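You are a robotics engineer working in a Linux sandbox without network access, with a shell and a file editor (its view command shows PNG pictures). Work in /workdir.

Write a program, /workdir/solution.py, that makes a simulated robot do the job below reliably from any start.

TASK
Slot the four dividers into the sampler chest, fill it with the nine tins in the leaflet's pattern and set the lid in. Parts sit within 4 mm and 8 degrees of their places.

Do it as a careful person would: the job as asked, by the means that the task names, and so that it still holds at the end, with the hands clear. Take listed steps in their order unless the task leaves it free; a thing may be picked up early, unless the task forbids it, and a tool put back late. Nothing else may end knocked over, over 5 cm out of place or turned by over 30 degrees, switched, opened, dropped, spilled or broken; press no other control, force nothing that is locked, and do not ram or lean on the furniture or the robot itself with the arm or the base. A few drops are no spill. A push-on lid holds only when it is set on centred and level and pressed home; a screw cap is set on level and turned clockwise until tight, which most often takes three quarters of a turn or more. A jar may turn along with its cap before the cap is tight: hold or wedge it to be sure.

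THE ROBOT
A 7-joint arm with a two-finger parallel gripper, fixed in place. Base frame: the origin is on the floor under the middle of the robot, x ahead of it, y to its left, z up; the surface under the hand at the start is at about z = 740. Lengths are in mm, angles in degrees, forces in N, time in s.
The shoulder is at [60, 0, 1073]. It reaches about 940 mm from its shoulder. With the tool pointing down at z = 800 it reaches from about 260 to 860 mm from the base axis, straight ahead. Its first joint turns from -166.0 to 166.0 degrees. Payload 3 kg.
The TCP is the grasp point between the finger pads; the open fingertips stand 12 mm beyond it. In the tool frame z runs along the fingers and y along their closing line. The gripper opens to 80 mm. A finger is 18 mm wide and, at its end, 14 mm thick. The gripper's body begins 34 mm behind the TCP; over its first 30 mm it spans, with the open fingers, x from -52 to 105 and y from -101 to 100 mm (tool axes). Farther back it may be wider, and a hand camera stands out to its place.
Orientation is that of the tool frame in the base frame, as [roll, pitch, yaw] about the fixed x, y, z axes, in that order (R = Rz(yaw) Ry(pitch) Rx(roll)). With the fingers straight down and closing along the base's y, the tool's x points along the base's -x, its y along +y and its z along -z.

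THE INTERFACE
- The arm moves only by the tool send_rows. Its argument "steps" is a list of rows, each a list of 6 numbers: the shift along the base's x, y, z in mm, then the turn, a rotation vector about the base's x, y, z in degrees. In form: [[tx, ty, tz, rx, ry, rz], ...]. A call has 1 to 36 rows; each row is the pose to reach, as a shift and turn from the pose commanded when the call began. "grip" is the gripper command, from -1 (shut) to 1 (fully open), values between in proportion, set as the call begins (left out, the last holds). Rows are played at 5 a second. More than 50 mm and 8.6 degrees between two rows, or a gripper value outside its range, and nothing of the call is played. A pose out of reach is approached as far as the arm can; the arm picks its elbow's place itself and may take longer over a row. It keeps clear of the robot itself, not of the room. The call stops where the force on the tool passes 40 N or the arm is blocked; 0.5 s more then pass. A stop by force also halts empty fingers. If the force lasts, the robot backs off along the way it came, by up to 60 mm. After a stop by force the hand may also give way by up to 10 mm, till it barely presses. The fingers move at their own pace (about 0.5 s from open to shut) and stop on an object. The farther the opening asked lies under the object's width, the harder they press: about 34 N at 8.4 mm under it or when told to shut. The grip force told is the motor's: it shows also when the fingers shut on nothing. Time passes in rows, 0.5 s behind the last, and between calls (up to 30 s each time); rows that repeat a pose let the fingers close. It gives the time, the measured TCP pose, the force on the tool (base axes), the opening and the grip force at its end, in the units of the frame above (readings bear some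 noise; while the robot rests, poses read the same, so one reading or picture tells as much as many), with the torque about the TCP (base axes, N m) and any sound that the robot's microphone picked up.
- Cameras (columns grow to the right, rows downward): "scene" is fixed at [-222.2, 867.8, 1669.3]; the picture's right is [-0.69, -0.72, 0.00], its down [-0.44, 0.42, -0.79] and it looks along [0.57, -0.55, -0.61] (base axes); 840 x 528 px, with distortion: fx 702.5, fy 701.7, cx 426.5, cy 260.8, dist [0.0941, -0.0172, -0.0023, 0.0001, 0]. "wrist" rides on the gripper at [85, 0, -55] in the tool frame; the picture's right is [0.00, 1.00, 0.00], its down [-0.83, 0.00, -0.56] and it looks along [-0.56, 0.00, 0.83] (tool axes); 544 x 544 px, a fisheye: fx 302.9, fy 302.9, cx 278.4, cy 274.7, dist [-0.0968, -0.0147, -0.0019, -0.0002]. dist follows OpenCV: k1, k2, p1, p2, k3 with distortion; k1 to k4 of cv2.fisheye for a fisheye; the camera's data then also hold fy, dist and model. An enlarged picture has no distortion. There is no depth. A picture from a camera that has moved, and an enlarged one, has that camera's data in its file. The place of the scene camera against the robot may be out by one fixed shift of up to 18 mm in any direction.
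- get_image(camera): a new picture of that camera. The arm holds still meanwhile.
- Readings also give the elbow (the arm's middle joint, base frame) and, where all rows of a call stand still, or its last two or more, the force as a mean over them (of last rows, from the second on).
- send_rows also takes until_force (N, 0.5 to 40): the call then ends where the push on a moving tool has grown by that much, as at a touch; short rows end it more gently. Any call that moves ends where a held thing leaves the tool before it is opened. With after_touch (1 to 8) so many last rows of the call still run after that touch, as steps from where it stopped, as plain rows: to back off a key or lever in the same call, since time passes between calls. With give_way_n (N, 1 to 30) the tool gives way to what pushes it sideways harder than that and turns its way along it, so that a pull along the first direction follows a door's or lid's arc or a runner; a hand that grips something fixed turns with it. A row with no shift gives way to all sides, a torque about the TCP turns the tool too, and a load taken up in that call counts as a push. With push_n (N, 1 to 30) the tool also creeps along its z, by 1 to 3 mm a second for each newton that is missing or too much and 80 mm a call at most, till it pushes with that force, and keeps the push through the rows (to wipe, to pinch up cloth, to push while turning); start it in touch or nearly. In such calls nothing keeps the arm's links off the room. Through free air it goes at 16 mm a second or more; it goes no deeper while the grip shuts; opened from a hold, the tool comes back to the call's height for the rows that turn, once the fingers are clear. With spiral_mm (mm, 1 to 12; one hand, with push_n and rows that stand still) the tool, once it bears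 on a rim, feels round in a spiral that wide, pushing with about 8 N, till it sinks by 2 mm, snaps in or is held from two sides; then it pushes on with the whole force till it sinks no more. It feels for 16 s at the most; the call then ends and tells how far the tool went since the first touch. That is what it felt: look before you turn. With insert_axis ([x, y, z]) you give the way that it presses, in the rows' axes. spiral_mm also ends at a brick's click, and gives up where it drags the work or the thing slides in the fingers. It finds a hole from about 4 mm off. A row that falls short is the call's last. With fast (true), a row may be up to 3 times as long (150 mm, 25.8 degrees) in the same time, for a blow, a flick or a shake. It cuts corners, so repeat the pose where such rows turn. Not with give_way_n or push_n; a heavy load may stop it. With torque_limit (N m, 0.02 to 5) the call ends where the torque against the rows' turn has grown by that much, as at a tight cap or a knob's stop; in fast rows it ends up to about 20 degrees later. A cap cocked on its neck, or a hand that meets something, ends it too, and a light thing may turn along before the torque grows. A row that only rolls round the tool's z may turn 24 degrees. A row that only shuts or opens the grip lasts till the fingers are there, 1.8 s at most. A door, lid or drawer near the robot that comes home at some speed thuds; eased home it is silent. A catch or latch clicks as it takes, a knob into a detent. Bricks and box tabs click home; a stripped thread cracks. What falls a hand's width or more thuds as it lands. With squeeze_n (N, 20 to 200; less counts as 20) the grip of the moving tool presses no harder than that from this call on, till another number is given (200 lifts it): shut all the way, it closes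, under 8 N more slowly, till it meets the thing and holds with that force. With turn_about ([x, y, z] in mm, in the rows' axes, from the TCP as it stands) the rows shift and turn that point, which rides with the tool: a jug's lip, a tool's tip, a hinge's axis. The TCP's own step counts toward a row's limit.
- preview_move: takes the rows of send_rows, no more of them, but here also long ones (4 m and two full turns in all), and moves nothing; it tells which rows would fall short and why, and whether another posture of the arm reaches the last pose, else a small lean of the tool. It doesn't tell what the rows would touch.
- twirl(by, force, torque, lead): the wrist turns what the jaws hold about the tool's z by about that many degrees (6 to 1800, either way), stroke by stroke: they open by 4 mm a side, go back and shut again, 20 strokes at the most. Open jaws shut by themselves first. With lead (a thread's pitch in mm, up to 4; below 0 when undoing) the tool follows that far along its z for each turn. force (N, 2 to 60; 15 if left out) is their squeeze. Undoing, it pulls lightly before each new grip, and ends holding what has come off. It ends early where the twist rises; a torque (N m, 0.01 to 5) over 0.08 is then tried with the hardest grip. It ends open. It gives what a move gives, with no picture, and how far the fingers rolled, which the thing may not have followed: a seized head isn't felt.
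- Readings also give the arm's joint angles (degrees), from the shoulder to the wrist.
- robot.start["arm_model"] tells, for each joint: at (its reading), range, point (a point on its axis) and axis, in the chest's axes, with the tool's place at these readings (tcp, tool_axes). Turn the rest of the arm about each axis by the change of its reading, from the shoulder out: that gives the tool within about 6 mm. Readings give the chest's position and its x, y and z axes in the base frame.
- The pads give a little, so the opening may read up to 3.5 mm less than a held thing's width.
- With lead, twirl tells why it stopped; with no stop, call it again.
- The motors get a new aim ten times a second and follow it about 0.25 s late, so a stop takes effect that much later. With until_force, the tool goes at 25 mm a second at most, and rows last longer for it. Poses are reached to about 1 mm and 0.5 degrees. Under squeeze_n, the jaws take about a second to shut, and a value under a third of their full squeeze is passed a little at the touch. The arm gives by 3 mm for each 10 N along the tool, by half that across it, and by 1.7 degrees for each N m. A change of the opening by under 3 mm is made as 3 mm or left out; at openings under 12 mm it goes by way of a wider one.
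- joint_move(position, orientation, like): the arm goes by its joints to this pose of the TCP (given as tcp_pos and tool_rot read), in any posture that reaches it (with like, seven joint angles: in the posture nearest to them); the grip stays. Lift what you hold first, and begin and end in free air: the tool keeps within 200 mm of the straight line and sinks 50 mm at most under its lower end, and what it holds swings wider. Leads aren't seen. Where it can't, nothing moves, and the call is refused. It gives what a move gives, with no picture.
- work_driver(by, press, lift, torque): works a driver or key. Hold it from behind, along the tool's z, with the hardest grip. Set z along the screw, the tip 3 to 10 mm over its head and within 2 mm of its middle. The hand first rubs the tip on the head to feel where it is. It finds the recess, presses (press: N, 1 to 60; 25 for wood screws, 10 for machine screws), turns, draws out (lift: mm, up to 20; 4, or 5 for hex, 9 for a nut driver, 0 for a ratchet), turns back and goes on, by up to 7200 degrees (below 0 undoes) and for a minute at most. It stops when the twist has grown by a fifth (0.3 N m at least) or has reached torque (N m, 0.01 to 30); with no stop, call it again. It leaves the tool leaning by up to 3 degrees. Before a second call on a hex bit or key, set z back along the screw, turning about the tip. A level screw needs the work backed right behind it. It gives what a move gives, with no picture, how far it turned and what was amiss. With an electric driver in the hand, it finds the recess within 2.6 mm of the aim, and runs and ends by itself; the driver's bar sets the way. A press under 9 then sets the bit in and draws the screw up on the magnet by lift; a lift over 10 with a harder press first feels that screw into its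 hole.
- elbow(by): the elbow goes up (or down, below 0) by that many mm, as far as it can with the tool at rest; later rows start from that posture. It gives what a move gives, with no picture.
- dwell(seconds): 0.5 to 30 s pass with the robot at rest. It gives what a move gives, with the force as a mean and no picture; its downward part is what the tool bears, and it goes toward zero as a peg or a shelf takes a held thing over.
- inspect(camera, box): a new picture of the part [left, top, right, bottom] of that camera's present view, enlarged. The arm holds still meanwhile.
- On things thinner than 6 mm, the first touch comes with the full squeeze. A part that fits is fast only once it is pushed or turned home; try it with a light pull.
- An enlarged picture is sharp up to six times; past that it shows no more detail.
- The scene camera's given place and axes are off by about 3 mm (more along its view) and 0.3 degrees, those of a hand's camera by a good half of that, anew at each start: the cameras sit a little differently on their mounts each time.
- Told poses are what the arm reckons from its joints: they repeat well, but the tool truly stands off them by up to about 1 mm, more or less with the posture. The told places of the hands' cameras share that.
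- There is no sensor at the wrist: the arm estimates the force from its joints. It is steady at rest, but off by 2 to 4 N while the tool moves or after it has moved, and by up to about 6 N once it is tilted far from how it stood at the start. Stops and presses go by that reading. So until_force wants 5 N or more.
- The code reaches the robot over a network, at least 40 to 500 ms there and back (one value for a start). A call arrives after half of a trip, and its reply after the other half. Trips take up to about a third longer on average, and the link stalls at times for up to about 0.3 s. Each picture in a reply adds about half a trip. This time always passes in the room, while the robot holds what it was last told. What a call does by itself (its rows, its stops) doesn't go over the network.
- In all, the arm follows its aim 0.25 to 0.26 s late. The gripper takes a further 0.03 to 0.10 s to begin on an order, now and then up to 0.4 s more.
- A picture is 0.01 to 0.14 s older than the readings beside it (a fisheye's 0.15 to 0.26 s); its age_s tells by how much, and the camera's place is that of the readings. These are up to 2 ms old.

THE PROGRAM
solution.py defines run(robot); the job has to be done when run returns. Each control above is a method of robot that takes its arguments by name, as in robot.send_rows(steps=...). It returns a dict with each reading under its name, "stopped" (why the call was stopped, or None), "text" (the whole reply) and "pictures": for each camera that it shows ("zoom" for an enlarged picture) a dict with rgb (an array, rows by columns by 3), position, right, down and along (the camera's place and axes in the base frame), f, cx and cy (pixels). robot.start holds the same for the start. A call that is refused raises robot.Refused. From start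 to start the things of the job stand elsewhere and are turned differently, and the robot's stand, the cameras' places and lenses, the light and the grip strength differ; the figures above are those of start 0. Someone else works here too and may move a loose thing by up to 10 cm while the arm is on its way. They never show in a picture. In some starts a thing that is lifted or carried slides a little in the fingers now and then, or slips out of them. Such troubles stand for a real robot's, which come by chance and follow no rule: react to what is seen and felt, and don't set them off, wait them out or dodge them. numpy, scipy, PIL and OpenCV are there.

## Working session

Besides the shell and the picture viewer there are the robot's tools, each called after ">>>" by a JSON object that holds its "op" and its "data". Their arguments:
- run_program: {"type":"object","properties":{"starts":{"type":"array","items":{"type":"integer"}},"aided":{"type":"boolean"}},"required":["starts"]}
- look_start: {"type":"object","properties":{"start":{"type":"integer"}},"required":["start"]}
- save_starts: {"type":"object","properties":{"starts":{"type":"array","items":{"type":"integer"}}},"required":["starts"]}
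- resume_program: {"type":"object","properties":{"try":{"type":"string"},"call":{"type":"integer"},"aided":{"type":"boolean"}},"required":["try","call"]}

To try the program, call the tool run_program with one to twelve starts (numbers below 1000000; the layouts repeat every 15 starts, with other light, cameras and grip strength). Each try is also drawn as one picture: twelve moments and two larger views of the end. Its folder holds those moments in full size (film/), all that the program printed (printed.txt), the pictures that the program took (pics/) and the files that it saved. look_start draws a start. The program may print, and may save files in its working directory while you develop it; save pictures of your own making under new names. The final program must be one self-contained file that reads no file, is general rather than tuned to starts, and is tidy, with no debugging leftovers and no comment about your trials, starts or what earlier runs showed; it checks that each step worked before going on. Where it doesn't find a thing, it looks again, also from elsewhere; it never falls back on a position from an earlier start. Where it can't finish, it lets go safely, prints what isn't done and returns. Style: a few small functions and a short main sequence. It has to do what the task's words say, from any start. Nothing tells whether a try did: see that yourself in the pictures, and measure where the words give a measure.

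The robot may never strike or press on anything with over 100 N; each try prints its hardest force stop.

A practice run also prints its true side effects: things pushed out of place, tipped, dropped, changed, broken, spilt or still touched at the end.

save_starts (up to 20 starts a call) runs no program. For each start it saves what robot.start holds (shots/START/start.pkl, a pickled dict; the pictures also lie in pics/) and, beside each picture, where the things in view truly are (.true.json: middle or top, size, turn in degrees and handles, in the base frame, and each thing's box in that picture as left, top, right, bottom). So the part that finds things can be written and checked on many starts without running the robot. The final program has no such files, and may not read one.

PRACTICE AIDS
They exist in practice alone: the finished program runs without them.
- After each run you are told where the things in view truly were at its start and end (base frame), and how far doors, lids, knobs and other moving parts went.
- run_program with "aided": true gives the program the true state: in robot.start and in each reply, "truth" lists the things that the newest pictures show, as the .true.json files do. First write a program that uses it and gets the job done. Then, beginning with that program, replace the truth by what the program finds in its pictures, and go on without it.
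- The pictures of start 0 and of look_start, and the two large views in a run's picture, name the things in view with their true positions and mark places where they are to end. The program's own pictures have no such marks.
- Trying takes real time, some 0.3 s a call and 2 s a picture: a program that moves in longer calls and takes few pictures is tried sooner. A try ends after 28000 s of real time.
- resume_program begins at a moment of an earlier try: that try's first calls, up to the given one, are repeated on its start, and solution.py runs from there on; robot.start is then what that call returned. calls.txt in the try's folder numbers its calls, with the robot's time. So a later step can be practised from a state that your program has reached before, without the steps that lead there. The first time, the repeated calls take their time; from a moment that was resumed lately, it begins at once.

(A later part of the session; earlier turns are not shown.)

```bash
cd /workdir; cat src/e_steps.py; cat build.sh inj.sh; ls dev
```

```text
# ---------------------------------------------------------------- planning a move

AIR, REGRIP = TABLE + CHEST[2] + 20, 8
APPROACHES = [(0, 18, pose()), (2, 8, pose())] + [
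    (2 + turn / 10, 18 + turn / 2, pose(**{axis: side * turn}))
    for turn in (15, 30) for axis in ("yaw", "roll") for side in (1, -1)]


@dataclass
class Move:
    """Takes a part to a target; the hand comes to it at entry, so far open, and then has the hold."""
    cost: float
    hold: Hold = None
    entry: np.ndarray = None
    opening: float = None
    target: np.ndarray = None


def hand_cost(hand, width, opening, obstacles):
    """How awkward a pose of the hand is for taking or leaving a part; infinite where it can't be."""
    if hand[2, 2] < 0.5 or (effort := max(strain(hand), strain(shifted(hand, z=80)))) > 1:
        return np.inf
    twist, body = polar(hand)[3], clearance(hand, BODY_BOXES, obstacles)
    if body < 4 or not TWISTS[0] - 12 < twist < TWISTS[1] + 12:
        return np.inf
    below = obstacles[gaps(hand, finger_boxes(opening), obstacles) < 55, None] - np.outer((0, 16, 32, 48), (0, 0, 1))
    fingers = clearance(shifted(hand, z=4), finger_boxes(width, (opening - width) / 2), below.reshape(-1, 3))
    return 2 * effort ** 2 + 2 / fingers + 12 / body + abs(twist) / 400 if fingers > 2 else np.inf


def letting_go(kind, target, hold):
    """Where the hand opens: a tin or a divider that is part way in is let go at the chest's rim."""
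    hand = target @ hold
    if kind is COVER or lowest(target, kind.shape) < TABLE + 1:
        return hand
    depth = min(lowest(hand, BODY_BOXES) - 3, np.inf if kind in DIVIDERS else lowest(hand, finger_boxes(0)))
    return shifted(hand, z=np.clip(TABLE + CHEST[2] + 2.5 - depth, 0, 38))


def best_move(kind, start, goals, obstacles, shunned=()):
    """The cheapest move from the start to a goal (a pose, and what it costs to go on from there)."""
    best, ups = Move(np.inf), np.array([T[2] for T, _ in goals])
    for hold in itertools.takewhile(lambda hold: hold.cost < best.cost, kind.holds):
        grasp = hold.spot @ hold.hand
        ends = list(itertools.compress(goals, ups @ grasp[:, 2] > 0.5))
        if not ends or start[2] @ grasp[:, 2] < 0.2:
            continue
        for cost, margin, skew in APPROACHES:
            entry, opening = start @ hold.spot @ skew @ hold.hand, min(hold.width + margin, 80)
            cost += hold.cost + sum(5 * np.exp(-np.hypot(*apart(entry, T)) / 20) for T in shunned)
            if cost + ends[0][1] < best.cost and (cost := cost + hand_cost(entry, hold.width, opening, obstacles)) < np.inf:
                for T, onward in itertools.takewhile(lambda goal: cost + goal[1] < best.cost, ends):
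                    leaving = hand_cost(letting_go(kind, T, grasp), hold.width, hold.width + 10, obstacles)
                    if cost + leaving + onward < best.cost:
                        best = Move(cost + leaving + onward, hold, entry, opening, T)
                break
    return best


def leaning_on(T, size, height, lean):
    """Frames for the middle of a plate of this height that leans on a box's outside."""
    return [T @ side_face(size, quarter) @ pose(x, size[2] / 2, 2.5, roll=-lean) @ pose(y=height / 2 - size[2])
            for quarter in range(4) for x in (0, -35, 35)]


def resting_poses(bench, part):
    """Yields the ways to put a part down between two grips, those nearest to upright first."""
    kind, obstacles = part.kind, bench.obstacles(but=part)

    def laid(frames, yaws, rolls, room):
        turns = [pose(yaw=yaw, roll=roll) @ pose(*-kind.middle) for yaw in yaws for roll in rolls]
        poses = [above(frame @ turn, kind.shape, TABLE) for frame in frames for turn in turns]
        return [T for T in poses if gaps(T, kind.shape, obstacles).min() > room]

    spots, compass = bench.free_spots(part), range(0, 360, 45)
    if kind in DIVIDERS:
        yield laid(leaning_on(bench.rack, RACK, kind.height, 12), [0], [-90], 0.5)
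        yield laid(leaning_on(bench.chest, CHEST, np.ptp(kind.shape[..., 0]), 8), (90, -90), (90, -90), 0.5)
        yield laid(spots, compass, (90, -90), 20)
    else:
        yield laid(spots, compass, [0], 20)
        yield laid([spot @ pose(yaw=yaw, roll=90) for spot in spots for yaw in compass], range(0, 360, 90), [0], 20)


def next_move(bench, part, seat, regrips=3):
    """The first of the cheapest series of moves, by way of resting poses, that ends in the seat."""
    goals, obstacles = [(bench.chest @ seat @ pose(yaw=yaw), 0) for yaw in (0, 180)], bench.obstacles(but=part)
    best = best_move(part.kind, part.pose, goals, obstacles, part.shunned)
    for count, poses in enumerate(itertools.islice(resting_poses(bench, part), regrips), 1):
        if best.cost > (count + 0.5) * REGRIP:
            costs = [best_move(part.kind, T, goals, obstacles).cost + REGRIP for T in poses]
            goals = sorted(goals + [goal for goal in zip(poses, costs) if goal[1] < np.inf], key=lambda goal: goal[1])
            best = best_move(part.kind, part.pose, goals, obstacles, part.shunned)
    return best


def handiest(bench, kind, seat):
    """The part of a kind to take next: the outermost divider, or the tin that is easiest to get."""
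    parts = [part for part in bench.parts if part.kind is kind]
    return parts[0] if kind in DIVIDERS else min(parts, key=lambda part: next_move(bench, part, seat, 0).cost)


# ---------------------------------------------------------------- looking

OVERLOOKS = ((520, -32, 1150, 15), (620, -11, 1150, 0), (520, 11, 1150, 0), (600, 32, 1150, -15),
             (640, 20, 1100, 30), (480, 0, 1120, 0), (640, -24, 1100, -20), (560, -42, 1120, 30))


def survey(arm, camera):
    """Takes stock of the table that the scene camera faces, from further places while something is missing."""
    reach = (TABLE + 30 - camera["position"][2]) / camera["along"][2]
    middle, views = bearing(np.add(camera["position"], np.multiply(camera["along"], reach))), []
    for distance, side, height, twist in OVERLOOKS:
        arm.travel(radial(distance, middle + side, height) @ pose(yaw=twist), np.zeros((0, 3)), grip=1)
        views.append(arm.look())
        if len(views) >= 4:
            try:
                return Bench(views[-4:], radial(640, middle, TABLE))
            except Mishap as mishap:
                missing = mishap
    raise missing


def hover(arm, bench, hand, **options):
    """Takes the hand to a pose to look from, or as near to it as is easy."""
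    obstacles, inward = bench.obstacles(but=arm.load), -radial(0, bearing(hand[:3, 3]), 0)[:2, 0]
    hand = hand @ pose(yaw=np.clip(polar(hand)[3], *TWISTS) - polar(hand)[3])
    while (strain(hand) > 0.7 or arm.room(hand, obstacles) < 15) and polar(hand)[0] > 400:
        hand = shifted(hand, *inward * 10, 4)
    arm.travel(hand, obstacles, **options)


def look_round(arm, bench, point, stations, subject=None):
    """Views of a point from stations: the hand's twist, and its offset in its own axes."""
    views = []
    for twist, offset in stations:
        hover(arm, bench, pose(*point[:2], TABLE, bearing(point) + twist) @ pose(*offset), grip=1)
        views.append(arm.look(subject))
    return views


def calibrate(arm, bench):
    """Fits the camera's seat on the hand to views of the chest from four sides."""
    stations = ((-90, (10, 45, 160)), (0, (45, -35, 200)), (90, (10, -45, 160)), (180, (45, 35, 200)))
    for _ in range(3):
        views = look_round(arm, bench, bench.chest[:3, 3], stations)
        chest = match(views, CHEST_BAND, bench.chest, 120, 120, 2, range(-30, 31, 2))[0]
        bench.chest, share = fit(views, CHEST_RIM, chest, (5, 5, 0, 3, 0, 0), (8, 5, 3, 1.5, 1),
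                                 mount_give=(2, 2, 2, 0.1, 0.1, 0.1))
        if share > 0.65 and near(views[0].mount, np.eye(4), 12, 1):
            arm.mount = views[0].mount
            return
    raise Mishap("the views of the chest do not agree")


def track_chest(arm, bench, yaw):
    """Looks at the chest from over it, and again if it stands elsewhere than it did."""
    for height in (160, 175, 190):
        hover(arm, bench, pose(*apply(bench.chest, (0, 0, height)), yaw) @ pose(30))
        view = arm.look()
        if arm.load and arm.load.kind is not COVER:
            view.hide(apply(arm.held(), spread(*arm.load.kind.shape[0] + [[-3], [3]], 25)))
        chest, share = fit([view], CHEST_RIM, bench.chest, (3, 3, 1, 2, 0, 0), (3, 2, 1))
        if share > 0.5:
            chest[2, 3] = TABLE
            bench.chest = blend(bench.chest, chest, 0.5) if near(chest, bench.chest, 1.5, 1) else chest
            return
        chest, score = match([view], CHEST_BAND, bench.chest, 120, 120, 1.5, range(-40, 41, 2))
        if score > 0.2:
            bench.chest = chest
    raise Mishap("the chest is not where it stood")


def locate(arm, bench, part, yaw):
    """Measures the pose of an upright part from close over it."""
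    kind, top = part.kind, part.kind.top
    hover(arm, bench, pose(*part.pose[:2, 3], max(AIR + 20, part.pose[2, 3] + kind.height + 40), yaw), grip=1)
    view = arm.look(apply(part.pose, spread(*kind.shape[0] + [(-20, -20, 0), (20, 20, 0)], 50)))
    window, yaws = ((25, 25), range(-90, 90, 3)) if kind in TINS.values() else ((25, 15), range(-12, 13))
    T, score = match([view], top, part.pose, *window, 0.5, yaws)
    T, share = fit([view], top, T, (2, 2, 1, 3, 0, 0), (2, 1.5))
    if score < 0.25 or share < 0.4:
        raise Mishap("it is not where it stood")
    part.pose = np.r_[T[:2], part.pose[2:]]


def settled(bench, kind, T):
    """A measured pose, set level and on the table, the rack or the chest's floor where it nearly is."""
    middle, axis = apply(T, kind.middle), T[:3, np.abs(T[2, :3]).argmax()]
    if abs(axis[2]) > np.cos(np.radians(5)):
        T = pivoted(Rotation.from_rotvec([np.cross(axis * np.sign(axis[2]), (0, 0, 1))]), middle, middle)[0] @ T
    levels = [0]
    for place, size, floors in ((bench.rack, RACK, [RACK_FLOOR, RACK[2]]), (bench.chest, CHEST, [CHEST_FLOOR])):
        if gaps(place, extent((*size[:2], FAR))[None], middle) == 0:
            levels = floors
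    level = min(TABLE + np.array(levels), key=lambda level: abs(lowest(T, kind.shape) - level))
    return above(T, kind.shape, level) if abs(lowest(T, kind.shape) - level) < 4 else T


def find_again(arm, bench, part, expected):
    """Looks round the place where a part was lost, then from higher up and further afield."""
    kind, point = part.kind, apply(part.pose, part.kind.middle)
    withdraw(arm, TABLE + 190)
    for height, radius, turn in ((220, 170, 0), (290, 240, -15), (350, 330, 10)):
        stations = [(twist + turn, (-40, 0, height)) for twist in (-75, 10, 95, 175)]
        views = look_round(arm, bench, point, stations)
        bench.refresh(views)
        standing = match(views, kind.top, pose(*point[:2], TABLE), radius, radius, 1.5, range(0, 180, 3))[0]
        search = Search(views, kind, bench)
        T, _, likeness = search.best_of(search.guesses(point, radius) + [standing] + expected)
        if likeness > 0.02:
            subject = apply(T, spread(*kind.shape[0] + [[-20], [20]], 60))
            views = look_round(arm, bench, apply(T, kind.middle), stations[::-1], subject)
            T, share, likeness = Search(views, kind, bench, search.table).result([T])
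            if share > 0.3 and likeness > 0.02:
                part.pose, part.lost = settled(bench, kind, T), False
                return
    raise Mishap("it is not to be found")


def check_hold(arm):
    """Measures how a tin or the lid sits in the fingers, in case it has slid."""
    kind, held = arm.load.kind, arm.held()
    view = arm.look(apply(held, spread(*kind.shape[0] + [[-6], [6]], 80)))
    give, reaches = ((3, 0.3, 3, 5, 4, 1), (8, 4, 2, 1)) if kind is COVER else ((2, 0.3, 2, 0, 3, 0), (2, 1))
    slides = [pose(x, 0, -drop, pitch=pitch) for drop in (0, 3, 6, 9) for x in (0, -3, 3) for pitch in (0, -6, 6)]
    for slide in slides[:1 if kind is COVER else None]:
        T, share = fit([view], kind.model, arm.hand @ slide @ np.linalg.inv(arm.hold), give, reaches, about=arm.hand)
        if share > 0.4:
            if kind is COVER or not near(T, held, 2, 2):
                arm.hold = between(T, arm.hand)
            return


# ---------------------------------------------------------------- handling

def backed_off(hand):
    """The hand, drawn back from a grip by the most upward way between the pads."""
    way = np.array([0, 0, 1]) - hand[2, 1] * hand[:3, 1]
    return shifted(hand, *25 * way / np.linalg.norm(way))


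def withdraw(arm, height=AIR):
    """Goes straight up until the hand and its load are over everything."""
    if arm.over(arm.aim, height)[2, 3] > arm.aim[2, 3] + 1:
        arm.slide(arm.over(arm.aim, height))


def over_part(part):
    """A height at which the hand is clear of a part and of all else."""
    return max(AIR, upper_side(part.pose, part.kind.shape)[:, 2].max() + 10)


def let_go(arm):
    part = arm.load
    arm.unload()
    arm.grip(arm.gap + 11)
    arm.slide(backed_off(arm.aim))
    withdraw(arm, over_part(part))


def pick_up(arm, bench, part, move):
    """Grips a part as the move asks and lifts it."""
    ready = backed_off(move.entry)
    part.shunned.append(move.entry)
    high = above(ready, np.r_[finger_boxes(move.opening), BODY_BOXES], over_part(part))
    arm.travel(high, bench.obstacles(), grip=move.opening / 40 - 1)
    if (abs(move.entry[2, 1]) > 0.05 and arm.feel(ready, 5) > 4) or arm.feel(move.entry, 5) > 4:
        raise Mishap("the hand met something on its way down")
    arm.grip(0)
    gap, width = arm.gap, move.hold.width
    slack = 2 + apart(move.entry, part.pose @ move.hold.spot @ move.hold.hand)[1] / 5
    if not max(width - 4, width / 2) < gap < width + slack:
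        arm.grip(move.opening)
        raise Mishap(f"the fingers shut to {gap} mm")
    part.shunned.pop()
    arm.load, arm.hold = part, move.hold.spot @ move.hold.hand @ between(move.entry, arm.hand)
    withdraw(arm)


def set_down(arm, bench, target):
    """Puts the load down outside the chest."""
    part, hand = arm.load, target @ arm.hold
    arm.travel(arm.over(hand, AIR), bench.obstacles(but=part))
    if arm.feel(shifted(hand, z=-4)) > 20:
        raise Mishap("something is in the way of putting it down")
    let_go(arm)
    part.pose, part.lost = target, not upright(target)


def put_aside(arm, bench):
    """Puts the load down wherever that is easiest in the hold that it has."""
    obstacles = bench.obstacles(but=arm.load)
    for poses in resting_poses(bench, arm.load):
        costs = [hand_cost(T @ arm.hold, arm.gap, arm.gap + 10, obstacles) for T in poses]
        if min(costs, default=np.inf) < np.inf:
            return set_down(arm, bench, poses[np.argmin(costs)])
    raise Mishap("there is no place to put it down")


def lower_into(arm, bench, seat):
    """Lowers the held part into its seat; where it catches, feels for the way and then looks anew."""
    part = arm.load
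    for _ in range(3):
        track_chest(arm, bench, heading(bench.chest @ seat @ arm.hold))
        target = bench.chest @ seat
        arm.travel(arm.over(target @ arm.hold, AIR), bench.obstacles(but=part))
        if part.kind not in DIVIDERS:
            check_hold(arm)
        arm.slide(arm.over(target @ arm.hold, AIR - 10))
        arm.feel(shifted(letting_go(part.kind, target, arm.hold), z=0 if part.kind in TINS.values() else -2), 3)
        for probes_left in (2, 1, 0):
            if arm.held()[2, 3] < max(target[2, 3] + 3, TABLE + 50):
                return
            if probes_left:
                arm.probe()
        withdraw(arm)
    raise Mishap("it catches on its way in")


def press_home(arm, bench, kind, seat):
    """Presses on a part's top with shut fingers, as upright as they reach, and feels its height."""
    top = pose(*apply(bench.chest @ seat, (0, 0, kind.height)), heading(arm.aim))
    outward = pose(yaw=bearing(top[:3, 3]) - heading(top))
    leaning = (top @ outward @ pose(pitch=-lean) @ outward.T for lean in range(0, 46, 5))
    hand = next((hand for hand in leaning if max(strain(hand), strain(shifted(hand, z=60))) < 0.9), top)
    hand = above(hand @ pose(z=12), finger_boxes(0), top[2, 3])
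    arm.travel(arm.over(hand, AIR + 20), bench.obstacles(), grip=-1)
    height = arm.feel(shifted(hand, z=-7), 3) - 7
    withdraw(arm, AIR + 20)
    if not -4.5 < height < 2.5:
        raise Mishap("it does not sit at its height")


def in_seat(bench, T, seat):
    return any(near(T, bench.chest @ seat @ pose(yaw=yaw), 5, 6) for yaw in (0, 180))


def advance(arm, bench, part, seat):
    """Makes the next move with a part; tells whether it is in its seat then."""
    if arm.load:
        put_aside(arm, bench)
    if part.lost:
        find_again(arm, bench, part, [bench.chest @ seat, part.origin, part.pose])
    if not in_seat(bench, part.pose, seat):
        if upright(part.pose):
            move = next_move(bench, part, seat, 0)
            locate(arm, bench, part, heading(move.entry) if move.hold else bearing(part.pose[:3, 3]) + 150)
        move = next_move(bench, part, seat)
        if not move.hold:
            raise Mishap("no grip takes it from where it lies")
        pick_up(arm, bench, part, move)
        if not in_seat(bench, move.target, seat):
            set_down(arm, bench, move.target)
            return False
        lower_into(arm, bench, between(bench.chest, move.target))
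        let_go(arm)
        part.pose = bench.chest @ seat
    press_home(arm, bench, part.kind, seat)
    return True


def install(arm, bench, kind, seat):
    """Brings a part of this kind into a seat, by as many moves as its pose and any mishaps ask for."""
    part = handiest(bench, kind, seat)
    for _ in range(14):
        try:
            if advance(arm, bench, part, seat):
                bench.parts.remove(part)
                bench.placed.append((kind, seat))
                return
        except Mishap as mishap:
            print(f"{kind.name}: {mishap}")
            part.lost = True
            withdraw(arm)
    raise Mishap(f"the {kind.name} could not be put in")


def assembly_steps(pattern):
    """The parts in the leaflet's order, each with its seat in the chest's frame."""
    x, y = CELL_PITCH
    steps = [(LONG_DIVIDER, pose(0, side * y / 2, CHEST_FLOOR)) for side in (1, -1)]
    steps += [(SHORT_DIVIDER, pose(side * x / 2, 0, CHEST_FLOOR, 90)) for side in (-1, 1)]
    steps += [(TINS[colour], pose(column * x, row * y, CHEST_FLOOR))
              for colour, (column, row) in zip(pattern, CELLS)]
    return steps + [(COVER, pose(z=CHEST_LEDGE))]


def run(robot):
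    arm = Arm(robot)
    try:
        bench = survey(arm, robot.start["pictures"]["scene"])
        calibrate(arm, bench)
        for kind, seat in assembly_steps(bench.pattern):
            install(arm, bench, kind, seat)
        print("The chest is assembled.")
    except (Mishap, robot.Refused) as mishap:
        print(f"Not finished: {mishap}")
    arm.slide(shifted(arm.aim, z=40))
#!/bin/sh
cd /workdir
python3 - "$@" <<'PY'
import glob,sys,re
s='\n\n\n'.join(open(f).read().strip('\n') for f in sorted(glob.glob('src/?_*.py')))+'\n'
open('dev/lib.py','w').write(s)
open('solution.py','w').write(s+(open('dev/trace.py').read() if 'dev' in sys.argv else ''))
print(len(s.splitlines()),'lines')
PY
#!/bin/sh
# inj.sh "CHANCES=...; ROWS=...; STEPS=..."
cd /workdir; ./build.sh dev; cat dev/inject.py >> solution.py; echo "$1" >> solution.py; python3 -c "import ast;ast.parse(open('solution.py').read())"
base.py
base2.py
cases.py
chest.py
drop.py
drops.py
ed.py
ev.py
inject.py
keep_008.py
keep_010.py
ld.py
lib.py
s1.py
s2.py
s3.py
s4.py
slides.py
srch.py
t1.py
t10.py
t11.py
t12.py
t13.py
t14.py
t15.py
t16.py
t17.py
t18.py
t2.py
t20.py
t21.py
t22.py
t3.py
t4.py
t5.py
t6.py
t7.py
t8.py
t9.py
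tr.sh
trace.py
u1.py
u2.py
u3.py
u5.py
u6.py
u7.py
v0.py
x.pkl
```

```bash
cd /workdir; cat dev/trace.py dev/inject.py dev/ev.py dev/ed.py dev/u7.py dev/u5.py dev/u6.py dev/cases.py; ls runs runs/015* | head -60
```

```text
# ======== development trace (not part of the final program)
import pickle as _pk, time as _tm, functools as _ft
np.set_printoptions(suppress=True, linewidth=200, precision=2)
_LOG, _N = [], [0]
_KNOWN = ['stopped', 'text', 'time', 'tcp_pos', 'tool_rot', 'wrist_force', 'torque', 'finger_gap', 'gripper_force', 'joint angles', 'elbow', "joints allow a turn about the tool's z of", 'chest position', 'chest axes', 'pictures', 'truth', 'mean force']
_OUT = open('trace.txt', 'w')
def _p(*a): print(*a, file=_OUT, flush=True)
class _Robot:
    def __init__(s, r): s.r = r; s.start = r.start; s.Refused = r.Refused
    def __getattr__(s, name):
        def call(**kw):
            _N[0] += 1
            r = getattr(s.r, name)(**kw)
            if 'tcp_pos' in r:
                o = {k: v for k, v in kw.items() if k != 'steps'}
                _p(f"  #{_N[0]} t{r['time']} {len(kw.get('steps', []))}rows {o} ->", r['tcp_pos'], r['tool_rot'], 'F', r['wrist_force'], 'gap', r['finger_gap'], 'J', np.int32(r['joint angles'])[4:], (r['stopped'] or '').replace('the force on the tool changed by as much as was asked; the commanded pose now lies on the row\'s line, as far along as the tool got', 'TOUCH'), [(k, v) for k, v in r.items() if k not in _KNOWN and not k.startswith('stopped')] or '')
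            else:
                _p(f"  #{_N[0]} {name}", kw.get('box', ''))
            if 'spiral_mm' in kw: _p('PROBE', r['text'][:400].replace('\n', ' | '))
            if r.get('truth'): _LOG.append(('truth', _N[0], r['truth']))
            return r
        return call
def numbers(T):
    y, r, p = Rotation.from_matrix(T[:3, :3]).as_euler("ZXY", degrees=True)
    return np.r_[T[:3, 3], y, p, r]
import warnings as _w; _w.filterwarnings('ignore', message='Gimbal')
def _show(x):
    if isinstance(x, np.ndarray) and x.shape == (4, 4): return str(numbers(x).round(2))
    if isinstance(x, (tuple, list)) and len(x) < 4: return ' '.join(map(_show, x))
    if isinstance(x, Kind): return x.name
    if isinstance(x, Part): return x.kind.name + _show(x.pose)
    if isinstance(x, Move) and x.hold is None: return 'NOMOVE'
    if isinstance(x, Move): return f'MOVE cost {x.cost:.1f} w{x.hold.width:.0f} open {x.opening:.0f} hold {_show(x.hold.spot @ x.hold.hand)} entry {_show(x.entry)} to {_show(x.target)}'
    if isinstance(x, (float, np.floating)): return f'{x:.2f}'
    if isinstance(x, (bool, np.bool_, int, str)) or x is None: return str(x)
    return '.'
def _wrap(name, before=False):
    f = globals()[name]
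    def g(*a, **k):
        if before: _p(name, *[_show(x) for x in a if _show(x) != '.'])
        try: r = f(*a, **k)
        except Mishap as m:
            _p(' ', name, 'MISHAP', m); raise
        if not before or r is not None: _p('   ', name, '=', _show(r))
        if name == 'check_hold': _p('    hold', _show(a[0].hold))
        if name == 'calibrate': _p('    mount', _show(a[0].mount))
        if name == 'survey': _p('    pattern', r.pattern, *['\n      ' + _show(p) for p in r.parts])
        if name in ('locate', 'find_again'): _p('    ->', _show(a[2]))
        if name == 'find_again': _LOG.append(('found', _N[0], a[2].kind.name, a[2].pose))
        return r
    globals()[name] = g
_find = find_again
def find_again(arm, bench, part, *a):
    _LOG.append(('lost', _N[0], part.kind.name, part.pose, bench.solids(but=part), a, _pk.dumps((bench.chest, bench.rack, [(k.name, s) for k, s in bench.placed], [(p.kind.name, p.pose) for p in bench.parts if p is not part], bench.fixtures, bench.bare))))
    return _find(arm, bench, part, *a)
for _n in ('fit',): _wrap(_n)
for _n in ('survey', 'calibrate', 'install', 'locate', 'find_again', 'pick_up', 'lower_into', 'press_home', 'check_hold', 'track_chest', 'set_down', 'put_aside'): _wrap(_n, True)
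_best = Search.best_of
def _best2(s, g):
    r = _best(s, g); _p('    best_of', len(g), '=', _show(r)); return r
Search.best_of = _best2
_unt = Arm.untangle
def _unt2(s):
    _p('UNTANGLE'); return _unt(s)
Arm.untangle = _unt2
_match = match
def match(*a, **k):
    r = _match(*a, **k)
    _p('    match =', _show(r))
    return r
_look = Arm.look
def _look2(s, *a, **k):
    v = _look(s, *a, **k)
    _LOG.append(('view', _N[0], {k: x for k, x in v.lens.items()}, s.hand, s.mount, s.gap, s.hold if s.load else None, s.load.kind.name if s.load else None))
    return v
Arm.look = _look2
_run = run
def run(robot):
    try: _run(_Robot(robot))
    finally:
        for e in _LOG:
            if e[0] == 'view': e[2]['rgb'] = cv2.imencode('.png', e[2]['rgb'])[1]
        _pk.dump(_LOG, open('log.pkl', 'wb'))


# ======== injected drops (development only)
_RNG, _DROP, _DONE = [None], [None], set()
_play = Arm.play
def _play2(s, poses, **o):
    if s.load and _DROP[0] is not None and 'until_force' not in o:
        if _DROP[0] < len(poses):
            k, _DROP[0] = _DROP[0], None
            if k: _play(s, poses[:k], **o)
            _p('INJECT', _show(s.held()))
            part = s.load; s.load = None
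            _play(s, poses[k:k + 2], grip=min((s.gap + 5) / 40 - 1, 1))
            _play(s, [s.aim], grip=-1)
            s.load = part
            return _play(s, poses[k + 2:k + 3] or [s.aim])
        _DROP[0] -= len(poses)
    return _play(s, poses, **o)
Arm.play = _play2
_pick = pick_up
def pick_up(arm, bench, part, move):
    _DROP[0] = None
    if id(part) not in _DONE and _RNG[0].random() < CHANCES[part.kind.name.split()[-1]]:
        _DONE.add(id(part)); _DROP[0] = int(_RNG[0].integers(*ROWS))
    return _pick(arm, bench, part, move)
_steps = assembly_steps
def assembly_steps(p): return [s for k, s in enumerate(_steps(p)) if k in STEPS]
_run0 = run
def run(robot):
    _RNG[0] = np.random.default_rng(int(abs(robot.start["pictures"]["scene"]["position"][0]) * 10))
    _run0(robot)
OFFSET = 0
_lower, _track, _OFF = lower_into, track_chest, [None]
def lower_into(arm, bench, seat):
    a = _RNG[0].uniform(0, 6.28); _OFF[0] = pose(OFFSET * np.cos(a), OFFSET * np.sin(a))
    return _lower(arm, bench, seat)
def track_chest(arm, bench, yaw):
    _track(arm, bench, yaw)
    if _OFF[0] is not None and OFFSET:
        _p('INJECT offset', _OFF[0][:2, 3]); bench.chest = bench.chest @ _OFF[0]; _OFF[0] = None
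"""ev.py run... : events of a run with the truth at each search; sheet of the searches"""
from ld import *
import re
ims=[]
def tname(n): return 'sampler tin' if 'tin' in n else 'chest lid' if n=='lid' else n
args=[a for a in sys.argv[1:] if not a.startswith('-')]; lim=int(([a[2:] for a in sys.argv if a.startswith('-n')] or [99])[0])
for run in args:
    log=pickle.load(open(f'../runs/{run}/log.pkl','rb')); L=load(run); found=[e for e in log if e[0]=='found']; k=0; print('=====',run)
    lines=open(f'../runs/{run}/trace.txt').read().split('\n'); last=''; share=0; n=0; last_call=''
    for l in lines:
        if l.startswith('  #'): n=int(l.split()[0][1:]); last_call=l if 'rows' in l else last_call
        if l.startswith('    best_of'): share=float(l.split()[-2]); like=float(l.split()[-1])
        if l.startswith('find_again'): share=0; last='f'
        elif l.startswith('    ->') and last=='f':
            _,m,name,T=found[k]; k+=1; last=''
            if k>lim: break
            kind=KINDS[name]; c=apply(T,[0,0,kind.height/2]); vs=[x for x in L if x.n<=m][-4:]
            ts=[t for x in vs for t in x.truth or [] if t['name']==tname(name)]
            t=min(ts,key=lambda t:np.linalg.norm(c-t['centre'])) if ts else None
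            print(f'#{m} FOUND {name} s{share:.2f} l{like:.2f} c',c.round(),'tilt',round(np.degrees(np.arccos(T[2,2].clip(-1,1)))),*(('| err',(c-t['centre']).round(1),'tilt',t['tilt']) if t else ()))
            ims.append(draw(view(vs[1]),kind.model,T,scale=1)); ims[-1]=cv2.resize(ims[-1],(360,360),interpolation=cv2.INTER_AREA); cv2.putText(ims[-1],f'{run[-3:]} #{m}',(5,15),0,.5,(255,255,255))
        elif l.startswith('pick_up') and ('-a' in sys.argv or 'hold [ 0. 0. 44.' not in re.sub(' +',' ',l)):
            print(f'#{n} pick',re.sub(r'\.\d*','',re.sub(' +',' ',l[l.index('MOVE')+5:])))
        elif 'MISHAP' in l and not l.startswith('  install'): print(f'#{n}',l.strip(),'|',re.sub(' +',' ',last_call[last_call.find('->'):])[:150] if 'left' not in l else '')
        elif l.startswith(('INJECT','install','drag','nudge','UNTANGLE')): print(f'#{n}',re.sub(r'\.\d*','',re.sub(' +',' ',l)))
if ims: sheet(ims[:20],5)
A,B,C,D,E=['/workdir/src/'+f for f in ('a_geometry.py','b_vision.py','c_arm.py','d_bench.py','e_steps.py')]
def sub(f,a,b,new):
    s=open(f).read(); i=s.index(a); j=s.index(b,i) if b else len(s); open(f,'w').write(s[:i]+new+s[j:])
def rep(f,a,b):
    s=open(f).read(); assert a in s,a; open(f,'w').write(s.replace(a,b))
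"""offline planner on the found poses"""
from cases import *
def N(T): return str(numbers(T).round().astype(int)).replace('  ',' ')
import warnings; warnings.filterwarnings('ignore')
for d in sorted(glob.glob('../runs/'+sys.argv[1])):
    run=os.path.basename(d); log=pickle.load(open(d+'/log.pkl','rb')); k=0
    for e in log:
        if e[0]=='lost': lost=e
        if e[0]!='found' or sys.argv[2] not in e[2]: continue
        _,m,name,T=e; kind=KINDS[name]; b=Bench.__new__(Bench)
        if upright(T) or (k:=k+1)>int(sys.argv[3]): continue
        b.chest,b.rack,placed,parts,b.fixtures,b.bare=pickle.loads(lost[6]); b.placed=[(KINDS[n],s) for n,s in placed]; b.parts=[Part(KINDS[n],P) for n,P in parts]
        p=Part(kind,T); b.parts.append(p); seat=between(b.chest,lost[5][0][0]); seat=pose(*seat[:2,3].round(),seat[2,3],round(heading(seat)/90)*90) if 0 else [s for kk,s in assembly_steps(['red']*9)][len(placed) if name!='lid' else -1]
        print(run[-2:],m,name,N(T))
        for _ in range(4):
            t0=time.time(); mv=next_move(b,p,seat)
            if not mv.hold: print('   none',f'{time.time()-t0:.0f}s'); break
            print(f'   {time.time()-t0:.0f}s cost {mv.cost:.1f} w{mv.hold.width:.0f} o{mv.opening:.0f} hold',N(mv.hold.spot@mv.hold.hand),'to',N(mv.target),flush=True); p.pose=mv.target
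            if in_seat(b,mv.target,seat): break
from cases import *
ims=[]; ev=[]
for c in cases(sys.argv[1],int(sys.argv[3]) if len(sys.argv)>3 else 99):
    if sys.argv[2] not in c.name: continue
    t0=time.time(); k=c.kind; b=c.bench; b.refresh(c.views); p=apply(c.last,k.middle)
    S=Search(c.views,k,b)
    standing = match(c.views, k.top, pose(*p[:2], TABLE), 170, 170, 1.5, range(0, 180, 3))[0]
    T,s,l=S.best_of(S.guesses(p,170)+[standing]+c.expected); T,s,l=S.result([T])
    m=apply(T,k.middle); t=c.true
    print(c.run[:3],c.run[-2:],c.n,c.name,f'{time.time()-t0:.0f}s share {s:.2f} like {l:.2f}','err',(m-t['centre']).round(1),'tilt',round(np.degrees(np.arccos(T[2,2].clip(-1,1)))),t['tilt'],'z',t['centre'][2],flush=True)
    v=c.views[1]; u=np.int32(v.pixels(m)).clip(130,413); im=draw(v,k.model,T); e=np.uint8(np.clip(S.evidence[1]*127+128,0,255))[...,None].repeat(3,2)
    im=np.hstack([x[u[1]-130:u[1]+130,u[0]-130:u[0]+130] for x in (im,e)]); cv2.putText(im,f'{c.run[-2:]} {c.n}',(5,15),0,.5,(255,255,255)); ims.append(im)
sheet(ims[:24],4,f'/tmp/{sys.argv[2]}.png')
from cases import *
from multiprocessing import Pool
def one(a):
    run,k=a; rng=np.random.default_rng(k)
    log=pickle.load(open(f'../runs/{run}/log.pkl','rb')); L=load(run); out=[]; ims=[]
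    for e in log:
        if e[0]=='lost': lost=e
        if e[0]!='found' or sys.argv[2] not in e[2]: continue
        _,m,name,T=e; kind=KINDS[name]; b=Bench.__new__(Bench)
        b.chest,b.rack,placed,parts,b.fixtures,b.bare=pickle.loads(lost[6]); b.placed=[(KINDS[n],s) for n,s in placed]; b.parts=[Part(KINDS[n],P) for n,P in parts]
        xs=[x for x in L if x.n<=m][-8:]; wide=[view(x) for x in xs[:4]]; vs=[view(x) for x in xs[4:]]; b.refresh(wide)
        ts=[t for x in xs[4:] for t in x.truth or [] if t['name']==tname(name)]; c=apply(T,kind.middle)
        t=min(ts,key=lambda t:np.linalg.norm(c-t['centre']))
        if len(sys.argv)>3 and not eval(sys.argv[3]): continue
        S=Search(vs,kind,b,table_tone(wide)); M=pose(*kind.middle)
        T0=T@M@pose(*rng.normal(0,1,3),*rng.normal(0,1,3))@np.linalg.inv(M)
        sc=[]; f=lib.fit
        def g(*a,**k): r=f(*a,**k); sc.append(r[1]); return r
        lib.fit=g; R,s,l=S.result([T0]); lib.fit=f
        out.append(f"{run[-2:]} #{m} {name[:5]} z{t['centre'][2]:.0f} s{s:.2f} l{l:.2f} err {(apply(R,kind.middle)-t['centre']).round(1)} tilt {np.degrees(np.arccos(R[2,2].clip(-1,1))):.0f}/{t['tilt']} {'same' if R[:3,2]@T[:3,2]>0.5 else 'FLIP'} {np.sort(sc[1:])[::-1][:4]}")
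        v=max(vs,key=lambda v:v.shows(moved(R,kind.marks[kind.marks[:,FACE,2]<.5] if len(kind.marks) else kind.model)).sum())
        ims.append(cv2.resize(draw(v,kind.model,R),(400,400),interpolation=cv2.INTER_AREA)); cv2.putText(ims[-1],f'{run[-2:]} #{m}',(5,15),0,.5,(255,255,255))
    return out,ims
import lib
runs=[os.path.basename(d) for d in sorted(glob.glob('../runs/'+sys.argv[1]))]
res=Pool(2).map(one,[(r,k) for k,r in enumerate(runs)])
for o,_ in res:
    for l in o: print(l)
sheet([i for _,ims in res for i in ims][:20],5)
from ld import *
import os
def tname(n): return 'sampler tin' if 'tin' in n else 'chest lid' if n=='lid' else n
SEATS=[pose(0,23.25,5),pose(0,-23.25,5),pose(-28.25,0,5,90),pose(28.25,0,5,90)]
def cases(pattern,limit=99):
    for d in sorted(glob.glob(f'../runs/{pattern}')):
        run=os.path.basename(d); log=pickle.load(open(d+'/log.pkl','rb')); L=None; count=0
        for e in log:
            c=E(); b=Bench.__new__(Bench)
            if e[0]=='drop':
                _,c.n,c.name,c.last,parts,b.chest,b.rack,placed,b.fixtures=e; placed=list(zip(placed,SEATS)); c.expected=[]; b.bare=None
            elif e[0]=='lost':
                _,c.n,c.name,c.last,_,ex,blob=e; b.chest,b.rack,placed,parts,b.fixtures,b.bare=pickle.loads(blob); c.expected=ex[0] if ex else []
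            else: continue
            count+=1
            if count>limit: break
            L=L or load(run)
            b.placed=[(KINDS[n],s) for n,s in placed]; b.parts=[Part(KINDS[n],T) for n,T in parts]
            c.kind=KINDS[c.name]; c.part=Part(c.kind,c.last,True); b.parts.append(c.part); c.bench=b; c.run=run
            xs=[x for x in L if x.n>c.n][:4]
            if len(xs)<4: continue
            c.xs=xs; c.views=[view(x) for x in xs]; c.truth=[t for x in xs for t in x.truth or []]
            known=[apply(T,sh[0].mean(0)) for T,sh,col in b.solids(c.part)]
            ts=[t for t in c.truth if t['name']==tname(c.name)]
            c.true=max(ts,key=lambda t:min(min(np.linalg.norm(k-t['centre']) for k in known),30)-np.linalg.norm(c.last[:2,3]-t['centre'][:2])/1000) if ts else None
            yield c
runs:
002_start0
003_start0
004_start16
004_start17
004_start18
004_start21
004_start23
004_start24
004_start26
004_start28
005_start0
006_start30
006_start37
007_start31
007_start32
007_start33
007_start34
007_start35
007_start36
008_start30
008_start31
008_start33
008_start34
008_start36
008_start40
009_start45
009_start46
009_start47
009_start48
009_start49
009_start50
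009_start51
009_start52
009_start53
009_start54
009_start56
009_start57
010_start31
010_start33
010_start36
010_start40
011_start60
011_start62
011_start64
011_start65
011_start67
011_start69
012_start70
012_start71
012_start72
012_start73
012_start74
012_start76
013_start70
013_start71
013_start73
013_start74
013_start76
014_start75
```

```bash
cd /workdir; ./build.sh; cd dev; cat ld.py; ls ../runs | grep 015; time python3 u5.py '015_start76' divider 14
```

```text
1269 lines
from lib import *
import pickle,glob,time,sys
from v0 import sheet
np.set_printoptions(suppress=True,linewidth=200,precision=2)
class E: pass
def load(run):
    out=[]; truth={}
    for e in pickle.load(open(f'../runs/{run}/log.pkl','rb')):
        if e[0]=='truth': truth[e[1]]=e[2]; continue
        if e[0]!='view': continue
        x=E(); _,x.n,x.pic,x.hand,x.mount,x.gap,x.hold,x.load=e; x.run=run
        x.pic['rgb']=cv2.imdecode(x.pic['rgb'],1); x.truth=truth.get(x.n); out.append(x)
    return out
def view(x,mount=None):
    v=View(x.pic,x.hand,x.mount if mount is None else mount)
    for box in finger_boxes(x.gap): v.hide(apply(x.hand,spread(*box,50)))
    return v
def draw(v,model,T,col=(255,0,255),title='',scale=1):
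    im=np.ascontiguousarray(np.clip(v.lens['rgb']*(230/np.percentile(v.lens['rgb'],99.5)),0,255).astype(np.uint8))
    im[v.depth==0]//=2
    if scale!=1: im=cv2.resize(im,None,fx=scale,fy=scale)
    if model is not None:
        P=moved(T,model)
        for u,w in (v.pixels(P[v.shows(P),0])+.5)*scale-.5: cv2.circle(im,(int(u*4),int(w*4)),3,col,-1,shift=2)
    cv2.putText(im,title,(5,15),0,.5,(255,255,255)); return im
KINDS={k.name:k for k in [*DIVIDERS,*TINS.values(),COVER]}

def numbers(T):
    y, r, p = Rotation.from_matrix(T[:3, :3]).as_euler("ZXY", degrees=True)
    return np.r_[T[:3, 3], y, p, r]
015_start76
015_start77
015_start78
015_start79
015_start80
015_start81
015 76 46 long divider 6s share 0.83 like 1.89 err [-0.3 -0.   1. ] tilt 91 90 z 763.0
015 76 72 long divider 7s share 0.45 like 0.27 err [ 0.2 -1.6  1.8] tilt 90 90 z 825.0
015 76 99 long divider 9s share 0.48 like 0.29 err [-0.6  0.3 -0.9] tilt 90 90 z 826.0
015 76 126 long divider 9s share 0.46 like 1.07 err [ 0.2  3.2 -8.4] tilt 77 58 z 755.0
015 76 143 long divider 9s share 0.92 like 1.10 err [ 0.  -0.7 -0.3] tilt 57 58 z 755.0
015 76 169 long divider 9s share 0.94 like 1.79 err [-0.5  0.2  1.3] tilt 90 90 z 741.0
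015 76 195 long divider 8s share 0.85 like 1.87 err [ 0.3 -0.   0.5] tilt 90 90 z 741.0
015 76 221 long divider 10s share 0.14 like 0.69 err [-16.7  16.2 -12. ] tilt 89 90 z 800.0
015 76 243 long divider 10s share 0.70 like 0.22 err [-0.8 -0.1  0.3] tilt 90 91 z 806.0
015 76 272 long divider 10s share 0.70 like 0.53 err [-0.1 -0.5  0.1] tilt 89 90 z 795.0
015 76 297 long divider 10s share 0.50 like 0.31 err [-0.1 -0.3 -0.1] tilt 90 90 z 826.0
015 76 324 long divider 9s share 0.72 like 1.16 err [ 0.2  0.2 -0.5] tilt 36 36 z 762.0
015 76 371 short divider 11s share 0.88 like 1.77 err [ 0.5 -0.2  1.6] tilt 113 115 z 755.0
015 76 394 short divider 11s share 0.87 like 1.79 err [-0.5 -0.1  1.4] tilt 85 89 z 745.0
real	2m10.577s
user	2m39.992s
sys	0m8.627s
```

```bash
cd /workdir/dev; python3 ev.py 015_start76 | cut -c1-190; grep -n "best_of\|find_again" ../runs/015_start76/trace.txt | tail -22 | cut -c1-150
```

```text
===== 015_start76
#20 install long divider [ 0 23 5 -0 0 0 ]
#37 install long divider [ 0 -23 5 -0 0 0 ]
#43 INJECT [203 700 832 -34 0 0 ]
#46 track_chest MISHAP it left the fingers | 
#46 lower_into MISHAP it left the fingers | 
#63 FOUND long divider s0.82 l1.79 c [226. 730. 764.] tilt 90 | err [-0.7 -0.3  0.5] tilt 90
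#63 pick cost 50 w52 open 70 hold [ 56 -11 26 45 0 90 ] entry [273 698 775 -33 45 -0 ] to [548 708 825 31 -90 8 ]
#89 FOUND long divider s0.61 l0.31 c [523. 695. 826.] tilt 90 | err [ 0.  -0.8  1. ] tilt 90
#89 pick cost 31 w3 open 21 hold [80 0 26 -0 78 0 ] entry [530 681 904 31 -12 11] to [460 558 825 121 -90 8 ]
#116 FOUND long divider s0.64 l0.35 c [476. 537. 826.] tilt 90 | err [-0.5  0.3 -0.1] tilt 90
#116 pick cost 17 w3 open 21 hold [56 0 47 -0 38 0 ] entry [494 524 881 121 -51 9] to [178 598 740 -33 0 -12 ]
#143 FOUND long divider s0.81 l1.19 c [175. 594. 755.] tilt 58 | err [-0.  -0.2  0.2] tilt 58
#159 FOUND long divider s0.78 l1.16 c [175. 594. 756.] tilt 57 | err [-0.3 -0.5  0.5] tilt 58
#159 pick cost 29 w3 open 36 hold [-76 0 61 180 12 0 ] entry [252 574 777 -32 12 -27] to [121 637 740 -32 -0 -12 ]
#186 FOUND long divider s0.91 l1.82 c [106. 616. 742.] tilt 90 | err [-1.  -0.1  0.5] tilt 90
#186 pick cost 66 w52 open 70 hold [ 76 10 26 -12 0 -90 ] entry [ 39 652 752 151 12 -0 ] to [727 139 741 -90 0 90 ]
#212 FOUND long divider s0.88 l2.12 c [701. 139. 742.] tilt 90 | err [ 0.2 -0.2  0.5] tilt 90
#212 pick cost 47 w52 open 70 hold [ -56 11 26 -158 0 90 ] entry [701 195 753 90 22 0 ] to [ 629 576 825 -149 90 8 ]
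#238 FOUND long divider s0.77 l0.63 c [612. 553. 800.] tilt 90 | err [ 0.2 -0.7  0.1] tilt 90
#238 pick cost 29 w3 open 36 hold [-81 0 42 180 45 0 ] entry [566 594 855 72 -16 -39] to [241 756 740 146 0 -12 ]
#243 pick_up MISHAP it left the fingers | 
#260 FOUND long divider s0.81 l0.24 c [558. 606. 807.] tilt 91 | err [-0.5 -0.4  1. ] tilt 91
#260 pick cost 36 w52 open 78 hold [ 81 0 26 -52 0 -90 ] entry [592 532 819 -48 43 -1] to [442 588 825 121 -90 8 ]
#266 set_down MISHAP something is in the way of putting it down | -> [465.5, 572.7, 926.9] [180.0, 29.9, -148.6] F [-1.5, 1.3, 1.0] gap 51.8 J [-4 13 33] stopped in row 22: TOUCH 
#288 FOUND long divider s0.78 l0.59 c [547. 514. 795.] tilt 90 | err [ 0.1 -0.5 -0.2] tilt 90
#288 pick cost 29 w52 open 70 hold [-81 0 26 112 0 -90] entry [513 567 844 121 29 -0] to [457 554 825 -58 90 -8 ]
#314 FOUND long divider s0.66 l0.34 c [473. 531. 826.] tilt 90 | err [ 0.1 -0.3  0.4] tilt 90
#314 pick cost 17 w3 open 21 hold [-56 0 47 180 38 0 ] entry [491 517 882 121 -52 8] to [269 738 740 147 -0 -12 ]
#341 FOUND long divider s0.76 l1.07 c [266. 733. 763.] tilt 36 | err [0.3 0.3 0.7] tilt 36
#341 pick cost 9 w3 open 36 hold [ 0 0 52 -0 0 0] entry [257 720 783 147 0 -5] to [541 593 745 31 0 0 ]
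#361 install short divider [-28 0 5 90 0 0 ]
#368 INJECT [263 669 838 -40 0 0 ]
#371 track_chest MISHAP it left the fingers | 
#371 lower_into MISHAP it left the fingers | 
#388 FOUND short divider s0.89 l1.76 c [307. 688. 755.] tilt 114 | err [0.1 0.  0.1] tilt 115
#388 pick cost 57 w52 open 78 hold [ 0 -9 26 -180 0 -90] entry [308 688 763 125 -2 8] to [675 139 741 -90 0 -90 ]
#393 pick_up MISHAP the fingers shut to 21.1 mm | -> [310.0, 691.8, 773.7] [172.6, 2.7, -54.4] F [1.0, -0.4, -0.4] gap 77.3 J [-19 57 -49] 
#411 FOUND short divider s0.91 l1.87 c [337. 712. 747.] tilt 90 | err [-0.1 -0.5  1.6] tilt 89
#411 pick cost 56 w52 open 70 hold [ 0 9 26 0 0 -90] entry [336 711 755 117 -0 -0 ] to [675 139 741 90 0 90 ]
#437 FOUND short divider s0.91 l1.80 c [702. 141. 742.] tilt 90 | err [0.3 0.2 0.5] tilt 90
#437 pick cost 37 w52 open 70 hold [ -46 12 26 -142 0 90 ] entry [702 94 753 -89 38 0 ] to [ 621 575 811 -150 90 8 ]
#463 FOUND short divider s0.59 l0.24 c [597. 564. 811.] tilt 90 | err [-0.6  0.  -0.4] tilt 90
#463 pick cost 18 w3 open 36 hold [ 46 0 62 180 -45 0 ] entry [560 558 855 179 50 9] to [504 601 745 -60 0 0 ]
#468 pick_up MISHAP the fingers shut to 0.0 mm | -> [560.4, 557.4, 855.3] [165.6, -49.7, 10.9] F [0.2, 1.2, -0.3] gap 35.9 J [-79 49 -72] 
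#486 FOUND short divider s0.46 l0.70 c [634. 496. 761.] tilt 80 | err [  6.2 -37.5 -22.9] tilt 80
#486 pick cost 38 w52 open 78 hold [ 46 3 26 -150 0 -90 ] entry [626 537 783 -61 4 -1] to [621 577 811 30 -90 -8 ]
#544 find_again MISHAP it is not to be found | -> [634.5, 388.9, 1222.1] [179.8, 0.2, 147.0] F [0.2, 0.7, 0.3] gap 79.9 J [-1 96 67] 
#576 FOUND short divider s0.78 l0.90 c [622. 531. 783.] tilt 89 | err [0.5 0.2 0. ] tilt 90
#576 pick cost 29 w3 open 36 hold [ 73 0 26 180 -78 0 ] entry [ 593 582 825 -148 10 24] to [476 515 811 -60 -90 -8 ]
#582 pick_up MISHAP it left the fingers | 
#598 FOUND short divider s0.81 l0.57 c [582. 585. 808.] tilt 89 | err [ 0.  -0.5  0.2] tilt 89
#598 pick cost 22 w52 open 70 hold [-66 0 26 112 0 -90] entry [616 530 825 -57 52 -0] to [613 656 811 -59 90 8 ]
#656 find_again MISHAP it is not to be found | -> [633.9, 376.6, 1225.7] [-179.9, 0.0, 146.3] F [2.0, 1.9, 2.1] gap 79.9 J [-4 96 68] 
#704 find_again MISHAP it is not to be found | -> [632.3, 397.4, 1214.4] [-180.0, 0.2, 147.7] F [0.1, -0.7, 1.6] gap 79.9 J [-8 96 70] 
#752 find_again MISHAP it is not to be found | -> [631.0, 383.9, 1226.3] [-179.9, 0.0, 146.9] F [1.4, 0.0, 1.2] gap 79.9 J [-13 97 72] 
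#800 find_again MISHAP it is not to be found | -> [642.9, 378.2, 1218.6] [-180.0, 0.2, 145.9] F [1.5, -0.4, 0.0] gap 79.9 J [-19 98 74] 
#848 find_again MISHAP it is not to be found | -> [628.8, 380.3, 1230.6] [-179.9, 0.1, 146.7] F [0.8, -0.1, 1.7] gap 79.9 J [-20 99 75] 
1910:find_again short divider[613.98 656.94 811.01 -59.82  90.     8.  ] [502.32 603.31 745.   119.9    0.     0.  ] [179.46 666.79 748.   -34.3    0.
1941:    best_of 8 = [ 905.14  532.46  852.41 -104.33 -136.04  -31.75] 0.07 0.83
1951:    best_of 1 = [ 904.52  533.    853.85 -104.88 -136.23  -30.39] 0.02 -0.45
1956:    best_of 4 = [896.33 573.01 823.12  75.44 -44.38  29.19] 0.04 -0.12
1987:    best_of 8 = [941.11 463.64 845.35  76.75  32.15  24.84] 0.09 0.83
1997:    best_of 1 = [941.   463.29 846.12  77.29  34.07  25.07] 0.09 1.14
2002:    best_of 4 = [941.58 462.71 846.35  78.31  35.24  25.01] 0.12 1.20
2033:    best_of 8 = [940.32 555.82 836.   -86.05  81.02 -35.17] 0.10 1.33
2043:    best_of 1 = [939.33 554.95 834.38 -86.29  77.5  -33.82] 0.05 1.28
2048:    best_of 4 = [ 949.21  504.81  844.33  -86.79 -106.04  -31.89] 0.07 1.42
2049:  find_again MISHAP it is not to be found
2050:find_again short divider[613.98 656.94 811.01 -59.82  90.     8.  ] [502.96 603.1  745.   119.96   0.     0.  ] [179.46 666.79 748.   -34.3    0.
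2081:    best_of 8 = [852.34 508.36 848.15 -87.7  -13.56 -14.68] 0.12 0.73
2091:    best_of 1 = [852.71 508.07 847.79 -88.68 -14.42 -14.81] 0.02 -0.10
2096:    best_of 4 = [852.82 507.45 847.56 -89.42 -15.04 -14.81] 0.02 -0.10
2127:    best_of 8 = [ 926.12  469.16  922.22 -104.53  106.9   -15.32] 0.17 0.84
2137:    best_of 1 = [ 926.09  469.41  922.5  -103.74  107.75  -15.09] 0.04 0.65
2142:    best_of 4 = [ 925.88  469.52  922.35   76.89 -108.01   15.09] 0.04 0.92
2173:    best_of 8 = [943.36 573.51 798.18 -87.31  55.28 -38.16] 0.11 1.12
2183:    best_of 1 = [943.28 572.5  797.35 -86.16  52.09 -36.77] 0.08 0.77
2188:    best_of 4 = [ 966.33  533.94  822.79  -84.47 -127.09  -34.75] 0.08 1.00
2189:  find_again MISHAP it is not to be found
```

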